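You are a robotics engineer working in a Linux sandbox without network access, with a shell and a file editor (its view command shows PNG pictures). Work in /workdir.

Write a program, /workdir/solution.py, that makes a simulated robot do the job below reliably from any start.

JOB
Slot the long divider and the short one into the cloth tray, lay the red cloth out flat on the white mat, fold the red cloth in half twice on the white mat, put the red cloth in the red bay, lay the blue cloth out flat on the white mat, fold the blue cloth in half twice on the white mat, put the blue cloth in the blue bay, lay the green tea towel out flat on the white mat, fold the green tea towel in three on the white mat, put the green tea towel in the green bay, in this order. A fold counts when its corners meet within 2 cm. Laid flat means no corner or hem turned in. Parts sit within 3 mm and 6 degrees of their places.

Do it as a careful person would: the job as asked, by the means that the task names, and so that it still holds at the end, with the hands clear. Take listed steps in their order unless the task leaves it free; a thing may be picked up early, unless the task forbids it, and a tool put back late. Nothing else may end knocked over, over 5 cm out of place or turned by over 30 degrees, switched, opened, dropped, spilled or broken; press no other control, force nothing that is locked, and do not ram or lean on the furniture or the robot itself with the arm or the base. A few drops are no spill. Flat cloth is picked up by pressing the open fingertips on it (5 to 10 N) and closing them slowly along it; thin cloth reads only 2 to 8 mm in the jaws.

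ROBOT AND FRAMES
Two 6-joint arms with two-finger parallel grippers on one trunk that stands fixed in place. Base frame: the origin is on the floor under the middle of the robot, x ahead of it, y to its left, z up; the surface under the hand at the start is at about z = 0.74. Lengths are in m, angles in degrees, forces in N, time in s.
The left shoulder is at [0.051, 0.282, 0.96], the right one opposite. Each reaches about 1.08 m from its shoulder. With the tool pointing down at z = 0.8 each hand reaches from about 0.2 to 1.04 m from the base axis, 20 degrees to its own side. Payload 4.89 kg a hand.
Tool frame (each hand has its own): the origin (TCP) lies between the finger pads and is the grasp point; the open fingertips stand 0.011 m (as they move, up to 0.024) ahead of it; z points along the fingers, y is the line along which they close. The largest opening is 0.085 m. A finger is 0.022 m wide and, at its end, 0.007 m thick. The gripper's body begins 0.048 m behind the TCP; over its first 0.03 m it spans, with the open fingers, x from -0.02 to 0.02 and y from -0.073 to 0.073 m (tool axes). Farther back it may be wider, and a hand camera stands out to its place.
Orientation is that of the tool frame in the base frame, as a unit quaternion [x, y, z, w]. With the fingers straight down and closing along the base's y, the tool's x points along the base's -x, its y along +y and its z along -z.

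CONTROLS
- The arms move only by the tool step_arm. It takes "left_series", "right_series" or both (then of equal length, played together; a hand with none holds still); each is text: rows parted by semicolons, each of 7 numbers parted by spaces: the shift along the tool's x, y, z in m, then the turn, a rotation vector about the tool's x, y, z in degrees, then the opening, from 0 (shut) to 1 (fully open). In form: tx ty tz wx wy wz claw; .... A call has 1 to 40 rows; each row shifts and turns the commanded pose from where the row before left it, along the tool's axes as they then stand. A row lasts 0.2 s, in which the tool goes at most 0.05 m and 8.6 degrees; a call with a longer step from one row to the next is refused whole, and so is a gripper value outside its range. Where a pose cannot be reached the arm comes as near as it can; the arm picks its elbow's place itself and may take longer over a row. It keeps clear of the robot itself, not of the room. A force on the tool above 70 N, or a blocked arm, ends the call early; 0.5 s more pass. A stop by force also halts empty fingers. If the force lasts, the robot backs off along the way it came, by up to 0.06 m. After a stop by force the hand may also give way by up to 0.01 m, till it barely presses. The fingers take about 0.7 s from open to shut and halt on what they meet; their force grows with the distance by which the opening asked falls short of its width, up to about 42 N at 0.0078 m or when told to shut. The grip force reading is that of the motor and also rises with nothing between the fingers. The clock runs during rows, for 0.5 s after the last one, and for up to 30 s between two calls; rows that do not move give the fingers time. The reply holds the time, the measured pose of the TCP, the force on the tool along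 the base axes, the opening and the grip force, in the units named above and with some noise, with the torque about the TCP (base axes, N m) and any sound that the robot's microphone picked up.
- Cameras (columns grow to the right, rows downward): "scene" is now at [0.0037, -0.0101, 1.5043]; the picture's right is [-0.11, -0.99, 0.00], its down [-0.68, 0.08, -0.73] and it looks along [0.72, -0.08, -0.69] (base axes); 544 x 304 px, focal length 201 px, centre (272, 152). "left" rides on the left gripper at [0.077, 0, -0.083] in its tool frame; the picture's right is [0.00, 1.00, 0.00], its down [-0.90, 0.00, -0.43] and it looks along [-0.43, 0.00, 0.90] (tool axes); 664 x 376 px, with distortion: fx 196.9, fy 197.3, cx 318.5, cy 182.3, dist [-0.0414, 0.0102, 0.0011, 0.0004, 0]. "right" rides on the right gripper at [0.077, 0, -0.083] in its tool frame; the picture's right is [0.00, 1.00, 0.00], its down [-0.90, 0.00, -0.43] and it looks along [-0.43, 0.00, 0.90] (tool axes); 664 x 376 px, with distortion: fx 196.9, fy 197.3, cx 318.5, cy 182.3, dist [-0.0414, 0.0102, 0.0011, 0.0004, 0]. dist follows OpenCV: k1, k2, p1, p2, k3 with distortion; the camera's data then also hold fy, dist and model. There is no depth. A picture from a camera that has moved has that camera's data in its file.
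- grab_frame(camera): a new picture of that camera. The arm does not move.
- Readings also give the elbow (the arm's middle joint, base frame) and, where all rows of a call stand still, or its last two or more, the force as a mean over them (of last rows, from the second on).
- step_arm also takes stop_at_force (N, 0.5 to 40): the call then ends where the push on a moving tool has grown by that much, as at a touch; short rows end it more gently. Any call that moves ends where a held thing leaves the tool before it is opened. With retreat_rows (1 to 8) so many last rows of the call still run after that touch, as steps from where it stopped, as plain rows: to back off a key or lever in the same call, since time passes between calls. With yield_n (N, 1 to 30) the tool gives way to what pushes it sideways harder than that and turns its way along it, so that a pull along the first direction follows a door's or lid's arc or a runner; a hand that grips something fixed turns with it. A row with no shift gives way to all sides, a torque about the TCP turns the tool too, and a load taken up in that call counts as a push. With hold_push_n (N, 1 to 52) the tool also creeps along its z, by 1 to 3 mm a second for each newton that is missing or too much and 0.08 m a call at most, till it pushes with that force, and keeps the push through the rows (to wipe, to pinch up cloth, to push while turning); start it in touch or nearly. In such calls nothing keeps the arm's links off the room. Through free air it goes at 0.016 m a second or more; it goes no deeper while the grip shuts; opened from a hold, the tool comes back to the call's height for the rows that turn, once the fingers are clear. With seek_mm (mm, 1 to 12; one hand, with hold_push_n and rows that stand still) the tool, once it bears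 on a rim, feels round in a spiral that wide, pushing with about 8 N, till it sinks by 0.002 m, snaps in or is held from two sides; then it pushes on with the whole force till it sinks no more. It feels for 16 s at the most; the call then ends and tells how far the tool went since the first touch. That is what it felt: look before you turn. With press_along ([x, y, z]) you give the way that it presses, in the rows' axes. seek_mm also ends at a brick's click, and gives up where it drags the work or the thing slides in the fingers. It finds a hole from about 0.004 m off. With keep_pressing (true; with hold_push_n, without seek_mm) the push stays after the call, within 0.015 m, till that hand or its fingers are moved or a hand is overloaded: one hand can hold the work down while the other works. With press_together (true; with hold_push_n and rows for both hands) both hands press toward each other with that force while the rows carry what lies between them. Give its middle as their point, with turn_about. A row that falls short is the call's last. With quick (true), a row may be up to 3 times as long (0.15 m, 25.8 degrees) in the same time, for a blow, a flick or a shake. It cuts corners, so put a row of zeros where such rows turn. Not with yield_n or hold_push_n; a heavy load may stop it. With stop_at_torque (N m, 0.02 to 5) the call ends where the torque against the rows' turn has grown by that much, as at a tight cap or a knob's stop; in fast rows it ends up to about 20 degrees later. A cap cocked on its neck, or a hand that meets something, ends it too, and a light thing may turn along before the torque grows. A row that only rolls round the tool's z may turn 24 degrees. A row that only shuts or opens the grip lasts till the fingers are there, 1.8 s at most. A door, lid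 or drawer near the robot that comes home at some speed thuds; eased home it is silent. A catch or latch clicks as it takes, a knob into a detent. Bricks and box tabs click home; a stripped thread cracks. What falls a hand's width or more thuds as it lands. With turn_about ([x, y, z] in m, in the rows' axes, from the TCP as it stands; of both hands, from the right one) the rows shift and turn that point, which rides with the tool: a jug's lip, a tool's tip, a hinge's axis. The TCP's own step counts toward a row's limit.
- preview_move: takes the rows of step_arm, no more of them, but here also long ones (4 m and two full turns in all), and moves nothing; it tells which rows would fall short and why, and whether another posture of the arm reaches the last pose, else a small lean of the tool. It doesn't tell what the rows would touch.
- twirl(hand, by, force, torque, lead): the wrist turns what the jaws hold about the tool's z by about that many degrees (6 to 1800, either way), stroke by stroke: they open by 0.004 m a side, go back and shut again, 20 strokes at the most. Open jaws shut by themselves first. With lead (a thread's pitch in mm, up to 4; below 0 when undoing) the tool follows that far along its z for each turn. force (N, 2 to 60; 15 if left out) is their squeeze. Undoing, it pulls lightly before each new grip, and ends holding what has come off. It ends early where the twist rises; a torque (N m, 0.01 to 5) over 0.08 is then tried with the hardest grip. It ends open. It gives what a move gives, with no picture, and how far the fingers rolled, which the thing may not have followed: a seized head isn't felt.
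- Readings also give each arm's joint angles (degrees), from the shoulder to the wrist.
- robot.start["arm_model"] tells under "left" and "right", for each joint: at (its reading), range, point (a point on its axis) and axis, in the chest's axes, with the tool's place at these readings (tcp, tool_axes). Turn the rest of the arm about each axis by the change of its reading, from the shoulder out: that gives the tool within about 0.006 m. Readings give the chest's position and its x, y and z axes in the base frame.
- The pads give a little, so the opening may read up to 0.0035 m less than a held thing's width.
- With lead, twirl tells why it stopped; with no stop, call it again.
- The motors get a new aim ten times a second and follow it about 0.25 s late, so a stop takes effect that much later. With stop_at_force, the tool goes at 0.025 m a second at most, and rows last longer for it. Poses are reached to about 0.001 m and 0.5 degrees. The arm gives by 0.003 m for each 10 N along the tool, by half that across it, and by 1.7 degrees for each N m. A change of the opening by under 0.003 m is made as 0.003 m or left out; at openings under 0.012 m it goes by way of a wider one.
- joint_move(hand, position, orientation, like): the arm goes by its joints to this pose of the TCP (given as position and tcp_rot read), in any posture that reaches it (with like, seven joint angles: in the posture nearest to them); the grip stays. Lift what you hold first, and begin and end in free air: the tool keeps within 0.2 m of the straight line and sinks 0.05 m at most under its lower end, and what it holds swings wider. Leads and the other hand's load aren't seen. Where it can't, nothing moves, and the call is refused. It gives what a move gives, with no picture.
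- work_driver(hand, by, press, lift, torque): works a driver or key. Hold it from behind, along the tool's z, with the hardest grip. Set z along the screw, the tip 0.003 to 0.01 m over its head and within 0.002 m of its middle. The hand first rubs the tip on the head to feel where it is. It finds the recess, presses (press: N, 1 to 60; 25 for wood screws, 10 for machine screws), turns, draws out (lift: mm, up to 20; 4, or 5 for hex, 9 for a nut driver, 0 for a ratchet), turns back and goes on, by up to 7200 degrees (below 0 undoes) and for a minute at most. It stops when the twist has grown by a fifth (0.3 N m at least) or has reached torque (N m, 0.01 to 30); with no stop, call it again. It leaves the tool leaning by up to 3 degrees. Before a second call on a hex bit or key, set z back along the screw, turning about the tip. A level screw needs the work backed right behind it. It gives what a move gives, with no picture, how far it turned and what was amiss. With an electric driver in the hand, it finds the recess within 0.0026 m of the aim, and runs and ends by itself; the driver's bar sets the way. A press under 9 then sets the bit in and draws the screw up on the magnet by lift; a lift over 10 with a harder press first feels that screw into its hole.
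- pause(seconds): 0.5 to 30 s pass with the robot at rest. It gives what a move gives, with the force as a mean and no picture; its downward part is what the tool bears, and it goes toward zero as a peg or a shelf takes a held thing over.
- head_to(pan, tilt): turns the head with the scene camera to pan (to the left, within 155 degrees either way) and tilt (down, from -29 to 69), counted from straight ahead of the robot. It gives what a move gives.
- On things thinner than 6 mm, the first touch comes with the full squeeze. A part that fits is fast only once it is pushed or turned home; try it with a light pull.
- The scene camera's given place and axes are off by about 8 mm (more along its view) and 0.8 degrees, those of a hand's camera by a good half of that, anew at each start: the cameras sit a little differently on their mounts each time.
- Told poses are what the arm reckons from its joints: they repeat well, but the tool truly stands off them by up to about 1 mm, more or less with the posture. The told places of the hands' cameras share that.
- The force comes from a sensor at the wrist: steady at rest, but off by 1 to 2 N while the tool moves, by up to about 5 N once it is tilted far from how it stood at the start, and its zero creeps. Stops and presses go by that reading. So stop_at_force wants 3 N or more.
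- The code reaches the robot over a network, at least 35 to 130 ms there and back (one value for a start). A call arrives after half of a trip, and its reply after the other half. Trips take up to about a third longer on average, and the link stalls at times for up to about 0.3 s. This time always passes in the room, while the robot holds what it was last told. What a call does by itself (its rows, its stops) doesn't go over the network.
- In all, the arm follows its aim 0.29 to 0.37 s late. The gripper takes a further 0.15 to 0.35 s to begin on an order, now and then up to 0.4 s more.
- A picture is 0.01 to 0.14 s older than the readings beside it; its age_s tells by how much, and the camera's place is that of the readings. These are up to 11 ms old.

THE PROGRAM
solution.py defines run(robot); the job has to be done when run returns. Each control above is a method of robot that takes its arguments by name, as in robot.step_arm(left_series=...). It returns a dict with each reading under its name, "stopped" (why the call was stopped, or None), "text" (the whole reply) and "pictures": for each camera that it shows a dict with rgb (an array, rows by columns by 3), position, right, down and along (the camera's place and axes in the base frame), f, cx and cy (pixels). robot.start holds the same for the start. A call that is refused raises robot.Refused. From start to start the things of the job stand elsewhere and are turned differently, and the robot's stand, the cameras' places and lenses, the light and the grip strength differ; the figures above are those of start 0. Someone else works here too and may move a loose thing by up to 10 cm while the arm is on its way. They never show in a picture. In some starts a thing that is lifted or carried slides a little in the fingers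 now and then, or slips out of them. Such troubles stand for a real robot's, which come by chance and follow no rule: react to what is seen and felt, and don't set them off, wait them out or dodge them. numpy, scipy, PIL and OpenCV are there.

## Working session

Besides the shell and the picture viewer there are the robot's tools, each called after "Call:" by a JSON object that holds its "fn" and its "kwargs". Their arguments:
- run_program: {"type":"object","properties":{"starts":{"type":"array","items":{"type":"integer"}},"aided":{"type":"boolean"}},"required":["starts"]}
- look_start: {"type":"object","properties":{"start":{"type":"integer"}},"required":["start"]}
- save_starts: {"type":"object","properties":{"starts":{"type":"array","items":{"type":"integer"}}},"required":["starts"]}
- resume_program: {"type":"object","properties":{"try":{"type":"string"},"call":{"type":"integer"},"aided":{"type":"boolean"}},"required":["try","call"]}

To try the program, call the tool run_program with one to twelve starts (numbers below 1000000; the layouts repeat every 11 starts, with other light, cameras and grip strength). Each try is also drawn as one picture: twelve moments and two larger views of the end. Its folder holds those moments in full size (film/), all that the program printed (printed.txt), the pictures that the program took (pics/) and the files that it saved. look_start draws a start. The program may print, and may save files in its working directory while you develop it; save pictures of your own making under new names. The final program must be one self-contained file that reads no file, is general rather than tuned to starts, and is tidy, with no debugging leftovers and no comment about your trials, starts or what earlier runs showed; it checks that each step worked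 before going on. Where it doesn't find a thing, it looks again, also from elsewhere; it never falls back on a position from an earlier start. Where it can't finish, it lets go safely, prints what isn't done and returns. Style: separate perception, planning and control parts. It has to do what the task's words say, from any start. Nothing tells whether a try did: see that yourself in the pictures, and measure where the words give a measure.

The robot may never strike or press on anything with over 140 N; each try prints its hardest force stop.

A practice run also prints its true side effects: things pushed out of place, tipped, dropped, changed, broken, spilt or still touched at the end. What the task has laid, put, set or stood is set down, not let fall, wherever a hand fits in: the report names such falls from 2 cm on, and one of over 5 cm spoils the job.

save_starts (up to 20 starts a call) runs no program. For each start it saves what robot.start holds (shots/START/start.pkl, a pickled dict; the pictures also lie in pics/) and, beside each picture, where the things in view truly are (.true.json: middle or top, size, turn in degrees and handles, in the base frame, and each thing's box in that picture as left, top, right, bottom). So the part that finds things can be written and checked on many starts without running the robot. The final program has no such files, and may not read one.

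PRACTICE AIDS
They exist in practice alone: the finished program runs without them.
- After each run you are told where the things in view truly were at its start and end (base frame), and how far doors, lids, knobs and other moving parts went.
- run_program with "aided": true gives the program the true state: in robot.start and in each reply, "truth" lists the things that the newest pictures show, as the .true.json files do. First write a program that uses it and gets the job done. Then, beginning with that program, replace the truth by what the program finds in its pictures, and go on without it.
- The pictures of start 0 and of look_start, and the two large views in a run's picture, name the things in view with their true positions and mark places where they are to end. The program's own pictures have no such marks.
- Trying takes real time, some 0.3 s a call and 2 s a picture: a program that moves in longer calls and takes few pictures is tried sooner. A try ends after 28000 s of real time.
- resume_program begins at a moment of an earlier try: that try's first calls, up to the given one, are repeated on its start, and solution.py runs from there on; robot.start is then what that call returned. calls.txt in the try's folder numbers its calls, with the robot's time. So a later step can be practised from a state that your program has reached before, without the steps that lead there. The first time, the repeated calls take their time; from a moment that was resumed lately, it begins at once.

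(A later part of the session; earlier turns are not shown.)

```bash
cd /workdir; sed -n 60,150p dev/p1_geom.py
```

```text
@dataclass
class Pose:
    p: np.ndarray
    R: np.ndarray

    def __matmul__(self, other):
        if isinstance(other, Pose):
            return Pose(self.p + self.R @ other.p, self.R @ other.R)
        return np.asarray(other, float) @ self.R.T + self.p

    def inverse(self):
        return Pose(-self.R.T @ self.p, self.R.T)

    def shifted(self, shift):
        return Pose(self.p + shift, self.R)

    def raised(self, height):
        return self.shifted(height * UP)

    def backed(self, distance):
        return self.shifted(-distance * self.R[:, 2])

    def angle_to(self, other):
        return float(np.degrees(np.arccos(np.clip((np.trace(self.R.T @ other.R) - 1) / 2, -1, 1))))

    def towards(self, other, share):
        spin = Rotation.from_matrix(self.R.T @ other.R).as_rotvec()
        return Pose(self.p + share * (other.p - self.p), self.R @ Rotation.from_rotvec(share * spin).as_matrix())


@dataclass
class Posture:
    """How an arm stands: the reach it has to spare, its wrist angles and a hull of balls round its links."""
    slack: float
    wrist_bend: float
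    wrist_roll: float
    balls: np.ndarray
    radii: np.ndarray


class ArmModel:
    """Closed-form posture of a six-joint arm with three parallel middle axes, elbow up."""

    HAND_BALLS = np.array([[0, 0, -0.25, 0.048], [0, 0, -0.20, 0.045], [0, 0, -0.15, 0.045], [0, 0, -0.10, 0.042],
                           [0.075, 0, -0.10, 0.03], [0, 0.035, -0.055, 0.025], [0, -0.035, -0.055, 0.025],
                           [0, 0, -0.01, 0.02]])

    def __init__(self, model, chest):
        points, axes = np.array(model["point"]) + chest, np.array(model["axis"])
        across = unit(axes[1])

        def in_plane(v):
            return length(v - across * (v @ across))

        self.base = points[0]
        self.upper = in_plane(points[3] - points[1])
        self.fore = in_plane(points[4] - points[3])
        self.offset = float((points[5] - self.base) @ across)
        self.wrist = abs(float((points[6] - points[5]) @ axes[5]))
        self.hand = abs(float((np.array(model["tcp"]) + chest - points[5]) @ axes[6]))

    def posture(self, pose):
        axis = pose.R[:, 2]
        centre = pose.p - self.hand * axis
        out = (centre - self.base)[:2]
        swing = np.arctan2(out[1], out[0]) - np.arcsin(np.clip(self.offset / max(length(out), 1e-6), -1, 1))
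        ahead = np.array([np.cos(swing), np.sin(swing), 0.0])
        across = np.array([-ahead[1], ahead[0], 0.0])
        link = np.cross(axis, across)
        bend = float(np.degrees(np.arcsin(min(1.0, length(link)))))
        link = unit(link)
        knuckle = centre - self.wrist * link
        forearm_end = knuckle - self.offset * across
        r, z = (forearm_end - self.base) @ ahead, forearm_end[2] - self.base[2]
        span = np.hypot(r, z)
        lift = np.arctan2(z, r) + np.arccos(
            np.clip((self.upper ** 2 + span ** 2 - self.fore ** 2) / (2 * self.upper * span), -1, 1))
        elbow = self.base + self.upper * (np.cos(lift) * ahead + np.sin(lift) * UP)
        roll = np.degrees(np.arctan2(np.cross(link, pose.R[:, 0]) @ axis, -link @ pose.R[:, 0]))
        balls = np.vstack([np.linspace(self.base, elbow, 5) + self.offset * across,
                           np.linspace(elbow, forearm_end, 6), knuckle, pose @ self.HAND_BALLS[:, :3]])
        radii = np.r_[[0.075] * 5, 0.075, [0.05] * 4, 0.068, 0.06, self.HAND_BALLS[:, 3]]
        slack = min(self.upper + self.fore - span, span - 0.22)
        return Posture(float(slack), bend, float(roll), balls, radii)


def gap_between(a, b):
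    """The free distance between two arms' postures."""
    apart = np.linalg.norm(a.balls[:, None] - b.balls[None], axis=2)
    return float((apart - a.radii[:, None] - b.radii[None]).min())
```

```bash
cd /workdir; wc -l dev/p*.py; cat dev/build.sh; cat dev/p0_head.py dev/p1_geom.py dev/p3_plan.py
```

```text
    26 dev/p0_head.py
   150 dev/p1_geom.py
    90 dev/p2_cam.py
   171 dev/p2b_cloth.py
   139 dev/p2c_bench.py
   241 dev/p2d_parts.py
   125 dev/p3_plan.py
   180 dev/p3a_parts.py
   135 dev/p3b_cloth.py
   346 dev/p3c_moves.py
   107 dev/p3d_strategy.py
    95 dev/p4_ctl.py
    86 dev/p4b_mover.py
   281 dev/p4c_parts.py
   304 dev/p5_cloth.py
    28 dev/p6_job.py
    26 dev/pstat.py
  2530 total
#!/bin/bash
# usage: build.sh [extra files]; the parts first, then the extras
cd /workdir; cat dev/p[0-9]*.py "$@" > solution.py; python3 -m py_compile solution.py && wc -l solution.py
"""Slots two dividers into a tray, then spreads, folds and stows three cloths with a two-armed robot.

The file has five parts: geometry, perception, planning, control and the job itself.
Lengths are in metres and angles in degrees, in the robot's base frame.
"""
import itertools
from dataclasses import dataclass

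import cv2
import numpy as np
from scipy import ndimage, optimize
from scipy.spatial.transform import Rotation

SIDES = ("left", "right")
UP = np.array([0.0, 0.0, 1.0])
MAX_OPENING = 0.085
CAMERA_PLACE = np.array([0.077, 0.0, -0.083])       # a hand's camera in its tool frame


class Setback(Exception):
    """A step did not work; it may be tried again."""


class Impasse(Setback):
    """A step cannot be done, and trying again would only do harm."""


# ======================================================================================
# Geometry
# ======================================================================================

def other_side(side):
    return SIDES[side == "left"]


def unit(v):
    v = np.asarray(v, float)
    return v / (np.linalg.norm(v, axis=-1, keepdims=True) + 1e-12)


def length(v):
    return float(np.linalg.norm(v))


def at_height(xy, z):
    return np.array([xy[0], xy[1], z], float)


def heading(angle):
    """The level unit vector at this angle from the base's x axis."""
    return np.array([np.cos(np.radians(angle)), np.sin(np.radians(angle)), 0.0])


def bearing(v):
    return float(np.degrees(np.arctan2(v[1], v[0])))


def wrap(angle, period=360.0):
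    return (angle + period / 2) % period - period / 2


def left_of(v):
    """A plane vector turned by a quarter turn anticlockwise."""
    return np.array([-v[1], v[0]])


def turn(axis, angle):
    return Rotation.from_rotvec(unit(axis) * angle, degrees=True).as_matrix()


def tool_down(yaw=0.0, pitch=0.0, roll=0.0):
    """Fingers down with the camera behind them as seen along yaw; pitch swings the fingers ahead, roll to the left."""
    return Rotation.from_euler("ZYX", [yaw, -pitch, roll], degrees=True).as_matrix() @ np.diag([-1.0, 1.0, -1.0])


def finger_reach(claw):
    """How far the fingertips stand ahead of the TCP at this opening."""
    return np.sqrt(0.057 ** 2 - (claw * MAX_OPENING / 2 - 0.006) ** 2) - 0.0325


def touch_height(R, claw=0.4):
    """How high the TCP stands over a surface when the fingertips touch it."""
    return finger_reach(claw) * abs(R[2, 2]) + 0.009 * abs(R[2, 0]) + 0.006 * abs(R[2, 1])


@dataclass
class Pose:
    p: np.ndarray
    R: np.ndarray

    def __matmul__(self, other):
        if isinstance(other, Pose):
            return Pose(self.p + self.R @ other.p, self.R @ other.R)
        return np.asarray(other, float) @ self.R.T + self.p

    def inverse(self):
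        return Pose(-self.R.T @ self.p, self.R.T)

    def shifted(self, shift):
        return Pose(self.p + shift, self.R)

    def raised(self, height):
        return self.shifted(height * UP)

    def backed(self, distance):
        return self.shifted(-distance * self.R[:, 2])

    def angle_to(self, other):
        return float(np.degrees(np.arccos(np.clip((np.trace(self.R.T @ other.R) - 1) / 2, -1, 1))))

    def towards(self, other, share):
        spin = Rotation.from_matrix(self.R.T @ other.R).as_rotvec()
        return Pose(self.p + share * (other.p - self.p), self.R @ Rotation.from_rotvec(share * spin).as_matrix())


@dataclass
class Posture:
    """How an arm stands: the reach it has to spare, its wrist angles and a hull of balls round its links."""
    slack: float
    wrist_bend: float
    wrist_roll: float
    balls: np.ndarray
    radii: np.ndarray


class ArmModel:
    """Closed-form posture of a six-joint arm with three parallel middle axes, elbow up."""

    HAND_BALLS = np.array([[0, 0, -0.25, 0.048], [0, 0, -0.20, 0.045], [0, 0, -0.15, 0.045], [0, 0, -0.10, 0.042],
                           [0.075, 0, -0.10, 0.03], [0, 0.035, -0.055, 0.025], [0, -0.035, -0.055, 0.025],
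                           [0, 0, -0.01, 0.02]])

    def __init__(self, model, chest):
        points, axes = np.array(model["point"]) + chest, np.array(model["axis"])
        across = unit(axes[1])

        def in_plane(v):
            return length(v - across * (v @ across))

        self.base = points[0]
        self.upper = in_plane(points[3] - points[1])
        self.fore = in_plane(points[4] - points[3])
        self.offset = float((points[5] - self.base) @ across)
        self.wrist = abs(float((points[6] - points[5]) @ axes[5]))
        self.hand = abs(float((np.array(model["tcp"]) + chest - points[5]) @ axes[6]))

    def posture(self, pose):
        axis = pose.R[:, 2]
        centre = pose.p - self.hand * axis
        out = (centre - self.base)[:2]
        swing = np.arctan2(out[1], out[0]) - np.arcsin(np.clip(self.offset / max(length(out), 1e-6), -1, 1))
        ahead = np.array([np.cos(swing), np.sin(swing), 0.0])
        across = np.array([-ahead[1], ahead[0], 0.0])
        link = np.cross(axis, across)
        bend = float(np.degrees(np.arcsin(min(1.0, length(link)))))
        link = unit(link)
        knuckle = centre - self.wrist * link
        forearm_end = knuckle - self.offset * across
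        r, z = (forearm_end - self.base) @ ahead, forearm_end[2] - self.base[2]
        span = np.hypot(r, z)
        lift = np.arctan2(z, r) + np.arccos(
            np.clip((self.upper ** 2 + span ** 2 - self.fore ** 2) / (2 * self.upper * span), -1, 1))
        elbow = self.base + self.upper * (np.cos(lift) * ahead + np.sin(lift) * UP)
        roll = np.degrees(np.arctan2(np.cross(link, pose.R[:, 0]) @ axis, -link @ pose.R[:, 0]))
        balls = np.vstack([np.linspace(self.base, elbow, 5) + self.offset * across,
                           np.linspace(elbow, forearm_end, 6), knuckle, pose @ self.HAND_BALLS[:, :3]])
        radii = np.r_[[0.075] * 5, 0.075, [0.05] * 4, 0.068, 0.06, self.HAND_BALLS[:, 3]]
        slack = min(self.upper + self.fore - span, span - 0.22)
        return Posture(float(slack), bend, float(roll), balls, radii)


def gap_between(a, b):
    """The free distance between two arms' postures."""
    apart = np.linalg.norm(a.balls[:, None] - b.balls[None], axis=2)
    return float((apart - a.radii[:, None] - b.radii[None]).min())


# ======================================================================================
# Planning
# ======================================================================================

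def swung(tilt):
    """The turn that swings fingers which point down by the level vector tilt (degrees)."""
    return Rotation.from_rotvec([tilt[1], -tilt[0], 0], degrees=True).as_matrix()


def tilted(yaw, tilt):
    return swung(tilt) @ tool_down(yaw)


def yaw_and_tilt(R):
    tilt = unit(R[:2, 2]) * np.degrees(np.arccos(np.clip(-R[2, 2], -1, 1)))
    return bearing(-(swung(-tilt) @ R)[:, 0]), tilt


class Reach:
    """Finds poses and ways that the arms can take without meeting each other or the side wall."""

    def __init__(self, arms):
        self.arms = arms
        self.wall_y = -np.inf

    def outward(self, side, p):
        """The bearing of the arm's plane when its hand is over this place."""
        arm = self.arms[side]
        out = (np.asarray(p) - arm.base[:len(p)])[:2]
        return bearing(out) - np.degrees(np.arcsin(np.clip(arm.offset / length(out), -1, 1)))

    def wall_gap(self, posture):
        return float((posture.balls[5:, 1] - posture.radii[5:]).min() - self.wall_y)

    def fits(self, side, pose, slack=0.006):
        posture = self.arms[side].posture(pose)
        return (posture.slack >= slack and posture.wrist_bend >= 22 and abs(posture.wrist_roll) <= 169
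                and self.wall_gap(posture) >= 0.004)

    def lean(self, side, pose, slack=0.012):
        """The pose leant by the least that lets the arm take it, or None."""
        yaw, tilt = yaw_and_tilt(pose.R)
        far = 72 * unit((pose.p - self.arms[side].base)[:2])
        for _ in range(50):
            pose = Pose(pose.p, tilted(yaw, tilt))
            if self.fits(side, pose, slack):
                return pose
            posture = self.arms[side].posture(pose)
            tilt = tilt + 2.0 * (unit(far - tilt) if posture.slack < slack or posture.wrist_bend < 22 else np.array([0, -1]))
            if length(tilt) > 80:
                break
        return None

    def apart(self, poses):
        return gap_between(*(self.arms[s].posture(poses[s]) for s in SIDES))

    def blend(self, side, a, b, share):
        """A pose between two others that keeps the wrist inside its range of roll."""
        (yaw_a, tilt_a), (yaw_b, tilt_b) = yaw_and_tilt(a.R), yaw_and_tilt(b.R)
        out_a, out_b = self.outward(side, a.p), self.outward(side, b.p)
        yaw_a, yaw_b = out_a + wrap(yaw_a - out_a), out_b + wrap(yaw_b - out_b)
        return Pose(a.p + share * (b.p - a.p), tilted(yaw_a + share * (yaw_b - yaw_a), tilt_a + share * (tilt_b - tilt_a)))

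    def way(self, start, goal, clearance=0.0):
        """Way points for the hands in goal from the poses in start, leant where they must be; None if there is no way."""
        count = 1
        for side in goal:
            samples = [self.blend(side, start[side], goal[side], k / 4) for k in range(5)]
            swing = sum(a.angle_to(b) for a, b in zip(samples, samples[1:]))
            count = max(count, int(np.ceil(max(swing / 24, length(goal[side].p - start[side].p) / 0.09))))
        clearance = min(clearance, self.apart(start) - 0.004, self.apart({**start, **goal}) - 0.004)
        points = []
        for k in range(1, count):
            poses = {s: self.lean(s, self.blend(s, start[s], goal[s], k / count), 0.006) for s in goal}
            if None in poses.values() or self.apart({**start, **poses}) < clearance:
                return None
            points.append(poses)
        return points + [dict(goal)]

    def turns(self, start, goal, clearance):
        """A way for both hands together, else for one after the other."""
        points = self.way(start, goal, clearance)
        for first, second in itertools.permutations(goal, 2):
            if points is None:
                half = {**start, first: goal[first]}
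                if self.apart(half) >= clearance:
                    parts = self.way(start, {first: goal[first]}, clearance), self.way(half, {second: goal[second]}, clearance)
                    points = None if None in parts else parts[0] + parts[1]
        return points

    def drawn_back(self, poses, distance):
        """The poses lifted and drawn towards their own shoulders."""
        back = {}
        for side, pose in poses.items():
            home = self.arms[side].base[:2] * [1, 1.3] + [0.25, 0]
            xy = pose.p[:2] + min(distance, length(home - pose.p[:2]) - 0.15) * unit(home - pose.p[:2])
            back[side] = self.lean(side, Pose(at_height(xy, max(pose.p[2], 0.92)), pose.R)) or pose
        return back

    def route(self, start, goal, clearance=0.015):
        """A way from start to goal: straight if that is free, else by way of places nearer the shoulders."""
        points = self.turns(start, goal, clearance)
        for distance in (0.12, 0.25):
            if points is None:
                stops = [start, self.drawn_back(start, distance), self.drawn_back({**start, **goal}, distance), {**start, **goal}]
                parts = [self.turns(a, b, clearance) for a, b in zip(stops, stops[1:])]
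                points = None if None in parts else sum(parts, [])
        return points

    def clear_above(self, side, pose, z):
        """Whether all of the arm but its fingertips stays above this height."""
        posture = self.arms[side].posture(pose)
        return (posture.balls[5:-1, 2] - posture.radii[5:-1]).min() > z

    def viewpoint(self, side, target, bearings, other, distance=0.24, steepness=55):
        """A pose whose camera looks down on the target along the first of these bearings that can be had, or None."""
        for extra, flatter, yaw in itertools.product((0.0, 0.06, 0.14), (0, 10, 20), bearings):
            R = tool_down(yaw, max(0.0, 90 - steepness + flatter - 16))
            sight = tool_down(yaw, 90 - steepness + flatter)[:, 2]
            pose = Pose(target - (distance + extra) * sight - R @ CAMERA_PLACE, R)
            if (self.fits(side, pose, 0.012) and self.clear_above(side, pose, TABLE_Z + 0.1)
                    and pose.p[2] > TABLE_Z + 0.09 and self.apart({side: pose, other_side(side): other}) > 0.035):
                return pose
        return None
```

```bash
cd /workdir; cat dev/p3a_parts.py
```

```text
# --- Dividers ------------------------------------------------------------------------

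BITE = 0.012                # the middle of the pads' bite lies this far ahead of the TCP
EDGE_CLAW = 0.76            # the opening with which the fingers come down round a lying divider
CARRY_Z = TABLE_Z + 0.125   # a divider's middle is carried at this height


@dataclass
class Grip:
    """Which hand holds a divider, and where its tool stands in the divider's frame."""
    side: str
    tool: Pose

    @property
    def bite(self):
        return self.tool @ [0, 0, BITE]

    @property
    def on_edges(self):
        return abs(self.tool.R[2, 1]) > 0.7

    def suits_slotting(self):
        return self.side == "right" and abs(self.bite[0]) < 0.05 and self.tool.R[2, 2] < -0.85 and self.bite[2] > -0.005


def face_grip(side, along, lean, flip, depth=0.013):
    """A grip on both faces just under the top edge; lean swings the wrist out towards the divider's positive end."""
    R = turn([0, 1, 0], lean) @ tool_down(flip)
    return Grip(side, Pose(np.array([along, 0, PLATE_HEIGHT / 2 - depth]) - BITE * R[:, 2], R))


class DividerPlanner:
    """Chooses the grips on a divider and the ways along which it is carried."""

    def __init__(self, reach, bench):
        self.reach, self.bench = reach, bench
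        self.meeting = np.array([bench.mat[0], max(bench.mat[1], -0.2), CARRY_Z])

    @staticmethod
    def end_grips(side, divider, least=0.0):
        """(cost, grip) towards the ends, leaning outwards, which leaves the middle free for the other hand."""
        offsets = [off for off in (0.062, 0.11, 0.14) if least <= off < divider.length / 2]
        return [(((lean - 42) / 30) ** 2 + 60 * off, face_grip(side, end * off, end * lean, flip, 0.013 + 0.004 * (divider.length > 0.2)))
                for off in offsets for end in (1, -1) for lean in (42, 50, 34, 58, 26, 66, 18, 10) for flip in (0, 180)]

    @staticmethod
    def slotting_grips(divider):
        """(cost, grip) of the right hand near the middle, clear of the ribs that the long divider has there."""
        least = 0.024 if divider.length > 0.2 else 0.0
        return [((off / 0.02) ** 2 + (lean / 12) ** 2, face_grip("right", end * (least + off), end * lean, flip))
                for end in (1, -1) for off in (0.0, 0.01, 0.02) for lean in (0, 12, 24) for flip in (0, 180)]

    def way(self, grip, start, goal):
        """The tool's poses for carrying a divider from one pose to another without dipping it, or None."""
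        swing = wrap(bearing(goal.R[:, 0]) - bearing(start.R[:, 0]))
        for swing in (swing, swing - 360 * np.sign(swing)):
            count = max(2, int(abs(swing) / 15) + 1, int(length(goal.p - start.p) / 0.06) + 1)
            tipped = Pose(start.p, turn(UP, -swing) @ goal.R)
            righting = [start.towards(tipped, k) for k in np.linspace(0, 1, int(start.angle_to(tipped) / 15) + 2)]
            poses = [pose @ grip.tool for pose in righting[:-1] * (start.angle_to(tipped) > 4) + [
                Pose(start.p + k * (goal.p - start.p), turn(UP, k * swing) @ tipped.R) for k in np.linspace(0, 1, count + 1)]]
            rolls = [self.reach.arms[grip.side].posture(pose).wrist_roll for pose in poses]
            if all(self.reach.fits(grip.side, pose, 0.002) for pose in poses[1:]) and abs(np.diff(rolls)).max() < 90:
                return poses[1:]
        return None

    def lifted(self, grip, pose):
        """The poses through which a gripped divider rises out of its stand or slots and up to the height for carrying."""
        inward = at_height(unit((self.reach.arms[grip.side].base - pose.p)[:2]), 0)
        return [pose.raised(0.04 if grip.suits_slotting() else 0.022), Pose(at_height(pose.p, CARRY_Z), pose.R).shifted(0.025 * inward)]

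    def can_lift(self, grip, pose):
        return all(self.reach.fits(grip.side, p @ grip.tool, 0.003) for p in [pose] + self.lifted(grip, pose))

    def tipped(self, grip, pose):
        """The divider's pose in this grip; where it stands too far off for an upright hand, the grip tips it."""
        for tip in sorted(range(-45, 46, 3), key=abs):
            spin = turn([1, 0, 0], tip)
            held = pose @ Pose(grip.bite - spin @ grip.bite, spin)
            tool = held @ grip.tool
            if (self.reach.fits(grip.side, tool.backed(0.05)) and self.can_lift(grip, held)
                    and self.reach.clear_above(grip.side, tool, TABLE_Z + 0.025)):
                return held
        return None

    def righted(self, grip, pose):
        """(cost, pose) to which a divider's stand can be drawn, by little, so that this grip holds the divider upright."""
        inward = at_height(unit((self.reach.arms[grip.side].base - pose.p)[:2]), 0)
        moves = [(max(shift / 0.05, abs(spin) / 30), shift, spin) for shift in np.arange(0, 0.04, 0.004) for spin in range(-24, 25, 3)]
        for cost, shift, spin in sorted(moves):
            drawn = Pose(pose.p + shift * inward, turn(UP, spin) @ pose.R)
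            if self.can_lift(grip, drawn):
                return 40 * cost, drawn
        return np.inf, pose

    def pick(self, divider, pose, in_stand):
        """(grip, the divider's poses from being gripped to being lifted) for a standing divider."""
        options = []
        for cost, grip in (option for side in SIDES for option in self.end_grips(side, divider, in_stand * divider.length / 3)):
            held = self.tipped(grip, pose)
            if held:
                tip = held.angle_to(pose)
                extra, free = self.righted(grip, pose) if in_stand and tip > 4 else (0.0, held)
                options.append((cost + extra + tip / 2 + 8 * (grip.side == "right"), grip, [held, free] + self.lifted(grip, free)))
        for cost, grip in self.slotting_grips(divider):
            if self.can_lift(grip, pose) and self.reach.fits(grip.side, (pose @ grip.tool).backed(0.07)):
                options.append((cost - 10, grip, [pose, pose] + self.lifted(grip, pose)))
        for cost, grip, poses in sorted(options, key=lambda option: option[0]):
            if cost < np.inf and (grip.suits_slotting() or self.handover(divider, grip, poses[-1])):
                return grip, poses
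        raise Setback(f"the {divider.name} is out of reach")

    def pick_lying(self, divider, pose, tray):
        """(side, the tool's pose) for taking a lying divider by its two long edges, or None."""
        options = []
        offsets = (0.05, 0.06) if divider.length < 0.2 else (0.06, 0.09, 0.12, 0.14)
        for side, along, end, flip in itertools.product(SIDES, offsets, (1, -1), (0, 180)):
            place, R = pose @ [end * along, 0, 0], tool_down(bearing(pose.R[:, 0]) + flip)
            fingers = tray.inverse() @ (Pose(place, R) @ list(itertools.product((-0.011, 0.011), (-0.04, 0.04), (0,))))
            outmost, floor = abs(fingers[:, :2]).max(axis=1), self.bench.height_at(place)
            walls = np.minimum(abs(outmost - TRAY_HALF), np.where(outmost < TRAY_HALF, abs(fingers[:, 0]), 1))
            floor = max(tray.p[2] if outmost.max() < TRAY_HALF else floor, place[2] - 0.014)
            tool = Pose(at_height(place, floor + finger_reach(EDGE_CLAW)), R)
            grip = Grip(side, pose.inverse() @ tool)
            if ((walls.min() > 0.012 or floor > TABLE_Z + TRAY_RIM - 0.012) and self.can_lift(grip, pose)
                    and self.handover(divider, grip, self.lifted(grip, pose)[-1])):
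                options.append((10 * along + (side == "right") + (walls.min() < 0.025), side, tool))
        return min(options, key=lambda option: option[0])[1:] if options else None

    def draw_free(self, divider, pose, tray):
        """(side, the tool's pose, its shift) for drawing a lying divider to where the fingers get round it."""
        in_tray = abs((tray.inverse() @ pose.p)[:2]).max() < TRAY_HALF
        goal = tray @ [-0.07, 0, 0] if in_tray else at_height(self.bench.mat, TABLE_Z)
        for along, side in itertools.product((0.025, -0.025, divider.length / 2 - 0.02, 0.02 - divider.length / 2), SIDES[::1 - 2 * in_tray]):
            place = pose @ [along, 0, 0]
            tool = self.reach.lean(side, Pose(place.copy(), tool_down(self.reach.outward(side, place))))
            if tool and self.reach.clear_above(side, tool.raised(0.02), TABLE_Z + 0.01):
                way = at_height(goal - place, 0)
                return side, tool.shifted(-finger_reach(0) * tool.R[:, 2]), min(0.08, length(way)) * unit(way)
        raise Setback(f"the {divider.name} lies out of reach")

    def handover(self, divider, grip, pose):
        """(the giver's way, the other hand's grip) for passing on a divider that is held at this pose, or None."""
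        taker = other_side(grip.side)
        wanted = self.slotting_grips(divider) if taker == "right" else self.end_grips(taker, divider)
        wanted = [(cost, w) for cost, w in wanted if abs(w.bite[0] - grip.bite[0]) > 0.055 and w.bite[0] * grip.bite[0] <= 0]
        tilt = turn([1, 0, 0], -45 * np.sign(grip.tool.R[1, 2]) * grip.on_edges)
        options = []
        for (cost, take), yaw, shift in itertools.product(wanted, range(0, 360, 15), (0.0, 0.1)):
            wrists = turn(UP, yaw) @ tilt @ (grip.tool.backed(0.2).p - take.tool.backed(0.2).p)
            uncrossed = unit(wrists[:2])[1] * (1 if grip.side == "left" else -1)
            if uncrossed > 0.2:
                swing = wrap(yaw - bearing(pose.R[:, 0]))
                options.append((cost + 3 * (1 - uncrossed) + (swing / 120) ** 2 + 5 * shift, take, yaw, shift))
        for _, take, yaw, shift in sorted(options, key=lambda option: option[0]):
            meet = Pose(self.meeting + [0, shift, 0], turn(UP, yaw) @ tilt)
            tools = {grip.side: meet @ grip.tool, taker: meet @ take.tool}
            if (all(self.reach.fits(s, p) and self.reach.fits(s, p.backed(0.06)) for s, p in tools.items())
                    and self.reach.apart(tools) > 0.018):
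                way = self.way(grip, pose, meet)
                if way:
                    return way, take
        return None

    def to_mat(self, grip, pose):
        """The tool's way for bringing a held divider over the mat, upright and facing the robot if that can be."""
        goals = sorted((Pose(self.meeting, turn(UP, yaw)) for yaw in (90, -90)), key=pose.angle_to) * (not grip.on_edges)
        ways = (self.way(grip, pose, goal) for goal in goals + [Pose(self.meeting, pose.R)])
        return next(filter(None, ways), [pose @ grip.tool])

    def to_seat(self, divider, grip, pose, tray):
        """(the tool's way to over the divider's seat, that seat the right way round for this grip)."""
        seats = [tray @ divider.seat @ Pose(np.zeros(3), turn(UP, flip)) for flip in (0, 180)]
        for seat in sorted(seats, key=pose.angle_to):
            way = self.way(grip, pose, Pose(at_height(seat.p, CARRY_Z), seat.R))
            if way and self.reach.fits(grip.side, seat @ grip.tool):
                return way, seat
        raise Setback(f"there is no way to bring the {divider.name} to its slots")
```

```bash
cd /workdir; cat dev/p4c_parts.py
```

```text
class Tray:
    """Keeps track of where the loose tray stands."""

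    def __init__(self, mover, bench):
        self.mover = mover
        self.pose = Pose(at_height(bench.mat + turn(UP, bench.yaw)[:2, :2] @ [0.03, -0.37], TABLE_Z), turn(UP, bench.yaw))

    def bay(self, colour):
        return self.pose @ Pose(at_height(BAYS[colour], 0.0), np.eye(3))

    def look(self, colours, bearings=(-35, 40)):
        """Updates the pose from the labels of these colours; returns the pictures."""
        pictures = []
        for yaw, distance in [(yaw, 0.24) for yaw in bearings] + [(0, 0.36), (70, 0.3), (-70, 0.3)]:
            pictures += self.mover.look_at("right", self.pose.p, [yaw, yaw - 15, yaw + 15], distance=distance, steepness=72)
            pose = len(pictures) >= len(bearings) and find_tray(pictures, self.pose, colours)
            if pose:
                self.pose = pose
                return pictures
        raise Setback("the tray was not found")


class DividerHandler:
    """Finds the dividers, picks them up, passes them to the right hand and slots them into the tray."""

    def __init__(self, hands, mover, bench, tray):
        self.hands, self.mover, self.bench, self.tray = hands, mover, bench, tray
        self.reach = mover.reach
        self.planner = DividerPlanner(self.reach, bench)
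        self.grip = None            # how the divider in work is held
        self.last_seen = {}         # where each divider was when a hand last had it
        self.stands = []            # where dividers stood in a stand, which looks much like one lying down

    def note(self, tag, *things):
        pass

    def look_at_face(self, side, pose, askew=0.0, **how):
        facing = wrap(bearing(pose.R[:, 0]) + 90, 180)
        return self.mover.look_at(side, pose.p, [facing + askew + k for k in (0, 15, -15, 30, -30, 50, -50)], **how)

    def search(self, divider, middle, lying):
        """The pose of a divider near a place, seen first from afar and then from close by, or None."""
        side = SIDES[bool(lying and middle[1] < self.bench.mat[1] + 0.05)]
        self.mover.rest(other_side(side))
        pictures = [p for yaw in (-25, 20) for p in self.mover.look_at(side, middle, [yaw, yaw - 20, yaw + 20], distance=0.4,
                                                                       steepness=65 if lying else 50)]
        tried = list(self.stands) if lying else []
        for rough, _ in pictures and find_divider(pictures, divider, middle, 0.25, lying):
            if all(length((rough.p - place)[:2]) > 0.05 for place in tried):
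                tried.append(rough.p)
                close = self.look_at_face(side, rough, 20, steepness=42) + self.look_at_face(side, rough, -20, steepness=80 if lying else 66)
                for pose, sure in close and find_divider(close, divider, rough.p, 0.12, lying):
                    if sure and 0.58 < pose.p[0] < 1.2 and abs(pose.p[1] - self.bench.mat[1]) < 0.52:
                        return ribs_down(close, divider, pose) if lying else pose
        return None

    def locate(self, divider):
        """The pose of a divider that is in no hand."""
        places = [(self.bench.mat + shift, False) for shift in ([0.27, 0.25], [0.24, 0.33], [0.3, 0.1], [0.05, 0.0])]
        if divider.name in self.last_seen:
            near = self.last_seen[divider.name][:2]
            if length(near - self.tray.pose.p[:2]) < TRAY_HALF and self.seated(divider):
                return self.tray.pose @ divider.seat
            places = [(near + shift, lying) for shift in ([0, 0], [0.04, 0.08]) for lying in (False, True)] + places[:1]
        for middle, lying in places:
            pose = self.search(divider, at_height(middle, TABLE_Z), lying)
            if pose:
                return pose
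        raise Setback(f"the {divider.name} was not found")

    def has_hold(self, grip):
        low, high = (0.04, 0.055) if grip.on_edges else (0.0008, 0.006)
        return low < self.hands.opening(grip.side) < high

    def held_pose(self):
        return self.hands.pose(self.grip.side) @ self.grip.tool.inverse()

    def check_hold(self, divider):
        self.last_seen[divider.name] = self.held_pose().p
        if not self.has_hold(self.grip):
            raise Setback(f"the {self.grip.side} hand does not hold the {divider.name}")

    def close_on(self, divider, grip, seen, held):
        """Brings the open fingers over the top edge of a divider that is seen at one pose and shuts them for holding it at another."""
        hands, side, tool = self.hands, grip.side, held @ grip.tool
        claw = side + "_claw"
        self.mover.go({side: tool.backed(0.07)}, settle=True, **{claw: 1.0})
        if not top_edge_shows(hands.look(side), divider, seen):
            raise Setback(f"the {divider.name} is no longer where it was")
        hands.move({claw: 0.36}, {side: tool.backed(0.034)}, dict(rows=2))
        if hands.move({side: tool.backed(-0.002)}, stop_at_force=5):
            hands.move({side: tool.backed(0.07)})
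            raise Setback(f"the fingers met something on their way to the {divider.name}")
        hands.move({side: tool, claw: 0.15, "rows": 5}, dict(rows=3))
        self.note("half shut", divider, held)
        hands.move({claw: 0.0})
        self.note("shut", divider, held)

    def carry(self, divider, tools, speed=0.14):
        stopped = self.hands.move(*[{self.grip.side: tool, "speed": speed} for tool in tools], dict(rows=2))
        self.check_hold(divider)
        if stopped:
            raise Setback(f"carrying the {divider.name} was cut short: {stopped}")

    def measure(self, divider):
        """Corrects the grip by what the other hand's camera sees."""
        grip, pose, pictures = self.grip, self.held_pose(), []
        spread = [0.01, 0.005, 0, 5, 0, 6] if grip.on_edges else [0.01, 0, 0.01, 0, 6, 0]
        for askew in (0, 25, -25, 50, -50):
            pictures += self.look_at_face(other_side(grip.side), pose, askew, distance=0.2, steepness=75 if grip.on_edges else 45)
            self.check_hold(divider)
            seen, agree = fit_pose(pictures[-2:], [divider.panel], pose, spread, (0.03, 0.012, 0.006, 0.003, 0.002))
            self.note("measured", divider, seen, agree)
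            if np.fmax(agree[1], agree[3]) > 0.6 and agree[2] > 0.6 and len(pictures) > grip.on_edges:
                self.grip = Grip(grip.side, seen.inverse() @ self.hands.pose(grip.side))
                return
        raise Setback(f"the {divider.name} is not to be seen in the hand")

    def pick_standing(self, divider, pose):
        in_stand = pose.p[2] > TABLE_Z + (PLATE_HEIGHT + STAND_FLOOR) / 2 and length(pose.p - self.tray.pose.p) > TRAY_HALF
        grip, poses = self.planner.pick(divider, pose, in_stand)
        self.stands += [pose.p] * bool(in_stand)
        self.mover.rest(other_side(grip.side))
        self.close_on(divider, grip, pose, poses[0])
        self.grip = grip
        self.check_hold(divider)
        self.carry(divider, [pose @ grip.tool for pose in poses[1:3]], speed=0.04)
        self.carry(divider, [poses[3] @ grip.tool])

    def pick_lying(self, divider, pose):
        """Takes a lying divider by its edges; where the fingers cannot get round it, only draws it to a freer place."""
        hands, plan = self.hands, self.planner.pick_lying(divider, pose, self.tray.pose)
        self.last_seen[divider.name] = pose.p
        if plan is None:
            side, tool, shift = self.planner.draw_free(divider, pose, self.tray.pose)
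            push = self.mover.touch({side: tool}, 0.0, slack=0.012)[side]
            hands.nudge({side: [((push - 5) / ARM_STIFFNESS * UP, 0.0)] + [(shift / 12, 0.0)] * 12 + [(0.04 * UP, 0.0)]})
            return
        side, tool = plan
        push = self.mover.touch({side: tool}, EDGE_CLAW)[side]
        claws = np.linspace(EDGE_CLAW, PLATE_HEIGHT / MAX_OPENING, 5)
        rises = np.diff(finger_reach(claws)) + push / ARM_STIFFNESS / 4
        hands.nudge({side: [(rise * UP, claw) for rise, claw in zip(rises, claws[1:])] + [(0 * UP, 0.45), (0 * UP, 0.0)]})
        self.grip = Grip(side, pose.inverse() @ hands.pose(side))
        self.note("edges", divider, pose)
        self.check_hold(divider)
        self.carry(divider, [pose @ self.grip.tool for pose in self.planner.lifted(self.grip, pose)], speed=0.06)

    def hand_over(self, divider):
        """Passes the divider to the other hand."""
        giver = self.grip.side
        self.mover.rest(other_side(giver))
        for _ in range(3):
            plan = self.planner.handover(divider, self.grip, self.held_pose())
            if plan is None:
                raise Setback(f"the {divider.name} cannot be passed on")
            way, take = plan
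            self.carry(divider, way)
            expected = self.held_pose()
            self.measure(divider)
            if length(expected.p - self.held_pose().p) < 0.012:
                break
        self.close_on(divider, take, self.held_pose(), self.held_pose())
        if not self.has_hold(take):
            raise Setback(f"the {take.side} hand missed the {divider.name}")
        self.hands.move({giver + "_claw": self.hands.opening(giver) / MAX_OPENING + 0.35}, {giver: self.hands.pose(giver).backed(0.07)})
        self.grip = take

    def feel_down(self, divider, aim):
        """Lowers the divider past the rim step by step; returns None if it is in, else the end (1 or -1; 0 for both) that met something."""
        hands, side = self.hands, self.grip.side
        for height in (0.037, 0.036):
            self.carry(divider, [aim.raised(height) @ self.grip.tool], speed=0.05)
        self.note("over", divider, self.held_pose())
        force, torque = hands.force(side), hands.torque(side)
        for height in (0.031, 0.029, 0.027, 0.024, 0.02):
            hands.nudge({side: [((aim.p[2] + height - self.held_pose().p[2]) * UP, 0.0)] + [(0 * UP, 0.0)] * 3})
            push, twist = (hands.force(side) - force)[2], (hands.torque(side) - torque) @ aim.R[:, 1]
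            self.note("step", divider, self.held_pose(), height, push, twist)
            if push > 5 or abs(twist) > 0.14:
                return -np.sign(twist) * (abs(twist) > 0.03 * push)
        return None

    def insert(self, divider):
        """Brings the divider over its slots, lowers it into them, trying beside its aim where it meets the rim, and lets go."""
        hands, side = self.hands, self.grip.side
        self.mover.rest(other_side(side))
        for _ in range(3):
            way, seat = self.planner.to_seat(divider, self.grip, self.held_pose(), self.tray.pose)
            self.carry(divider, way)
            pictures = [hands.look(side)]
            if tray_is_at(pictures[0], self.tray.pose):
                break
            self.note("tray moved", divider, self.held_pose())
            self.carry(divider, [hands.pose(side).shifted([-0.04, 0.05, 0.04])])
            self.tray.pose = find_tray(pictures + [hands.look(side)], self.tray.pose, list(BAYS)) or self.tray.pose
        along = 0.0
        for aside in (0.0, 0.0, 0.0, 0.0025, 0.0025, -0.0025, -0.0025):
            aim = seat.shifted(seat.R @ [along, aside, 0])
            end = self.feel_down(divider, aim)
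            if end is None:
                break
            along -= 0.0015 * end
        else:
            raise Setback(f"the {divider.name} does not find its slots")
        hands.nudge({side: [(-0.002 * UP, 0.0)] * 14}, stop_at_force=10)
        self.check_hold(divider)
        self.note("down", divider, self.held_pose())
        if self.held_pose().p[2] - seat.p[2] > 0.004:
            raise Setback(f"the {divider.name} sticks in its slots")
        hands.move({side + "_claw": 0.3}, {side: hands.pose(side).raised(0.08)})
        self.grip = None

    def seated(self, divider):
        """Whether the divider is seen to stand at its seat."""
        facing = wrap(bearing((self.tray.pose @ divider.seat).R[:, 1]), 180)
        pictures = self.tray.look(list(BAYS), (-35, 40) if abs(facing) < 45 else (-70, 70))
        return stands_at(pictures, divider, self.tray.pose @ divider.seat)

    def regroup(self):
        """After a setback, lifts the hands clear; a hand that still holds the divider keeps it."""
        hands = self.hands
        self.grip = self.grip if self.grip and self.has_hold(self.grip) else None
        for side in SIDES:
            pose, keeps = hands.pose(side), self.grip and self.grip.side == side
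            if not keeps:
                hands.move({side + "_claw": max(hands.claw[side], hands.opening(side) / MAX_OPENING + 0.3)}, {side: pose.backed(0.05)})
            elif self.held_pose().p[2] < CARRY_Z - 0.01:
                hands.move({side: pose.raised(CARRY_Z - self.held_pose().p[2]), "speed": 0.06})

    def show(self, divider):
        """Brings the held divider upright over the mat, where the other hand's camera sees its face."""
        pose = self.held_pose()
        if length(pose.p - self.planner.meeting) > 0.13 or abs(pose.R[0, 1]) < 0.85:
            self.mover.rest(other_side(self.grip.side))
            self.carry(divider, self.planner.to_mat(self.grip, pose))

    def advance(self, divider):
        """Takes the next step with a divider; returns whether it is now in its slots."""
        if self.grip is None:
            pose = self.locate(divider)
            self.note("located", divider, pose)
            (self.pick_standing if abs(pose.R[2, 2]) > 0.8 else self.pick_lying)(divider, pose)
        elif not self.grip.suits_slotting():
            self.hand_over(divider)
        else:
            self.show(divider)
            self.measure(divider)
            if self.grip.suits_slotting():
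                self.insert(divider)
                return self.seated(divider)
        return False

    def put_down(self):
        """Sets a divider that is still held down on the mat."""
        if self.grip:
            hands, side = self.hands, self.grip.side
            self.mover.rest(other_side(side))
            hands.move(*[{side: tool, "speed": 0.14} for tool in self.planner.to_mat(self.grip, self.held_pose())])
            hands.move({side: hands.pose(side).raised(TABLE_Z - CARRY_Z)}, stop_at_force=4)
            hands.move({side + "_claw": 1.0}, {side: hands.pose(side).backed(0.08)})
            self.grip = None

    def slot(self, divider):
        """Slots one divider into the tray."""
        troubles = [f"the {divider.name} is not seen in its slots"]
        self.tray.look(list(BAYS), (0, 80, -80))
        for _ in range(18):
            try:
                if self.advance(divider):
                    return
            except Setback as setback:
                troubles.append(str(setback))
                self.note("setback", divider, self.tray.pose, setback)
                self.regroup()
                if troubles.count(str(setback)) == 4:
                    break
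        self.put_down()
        raise Setback(troubles[-1])
```

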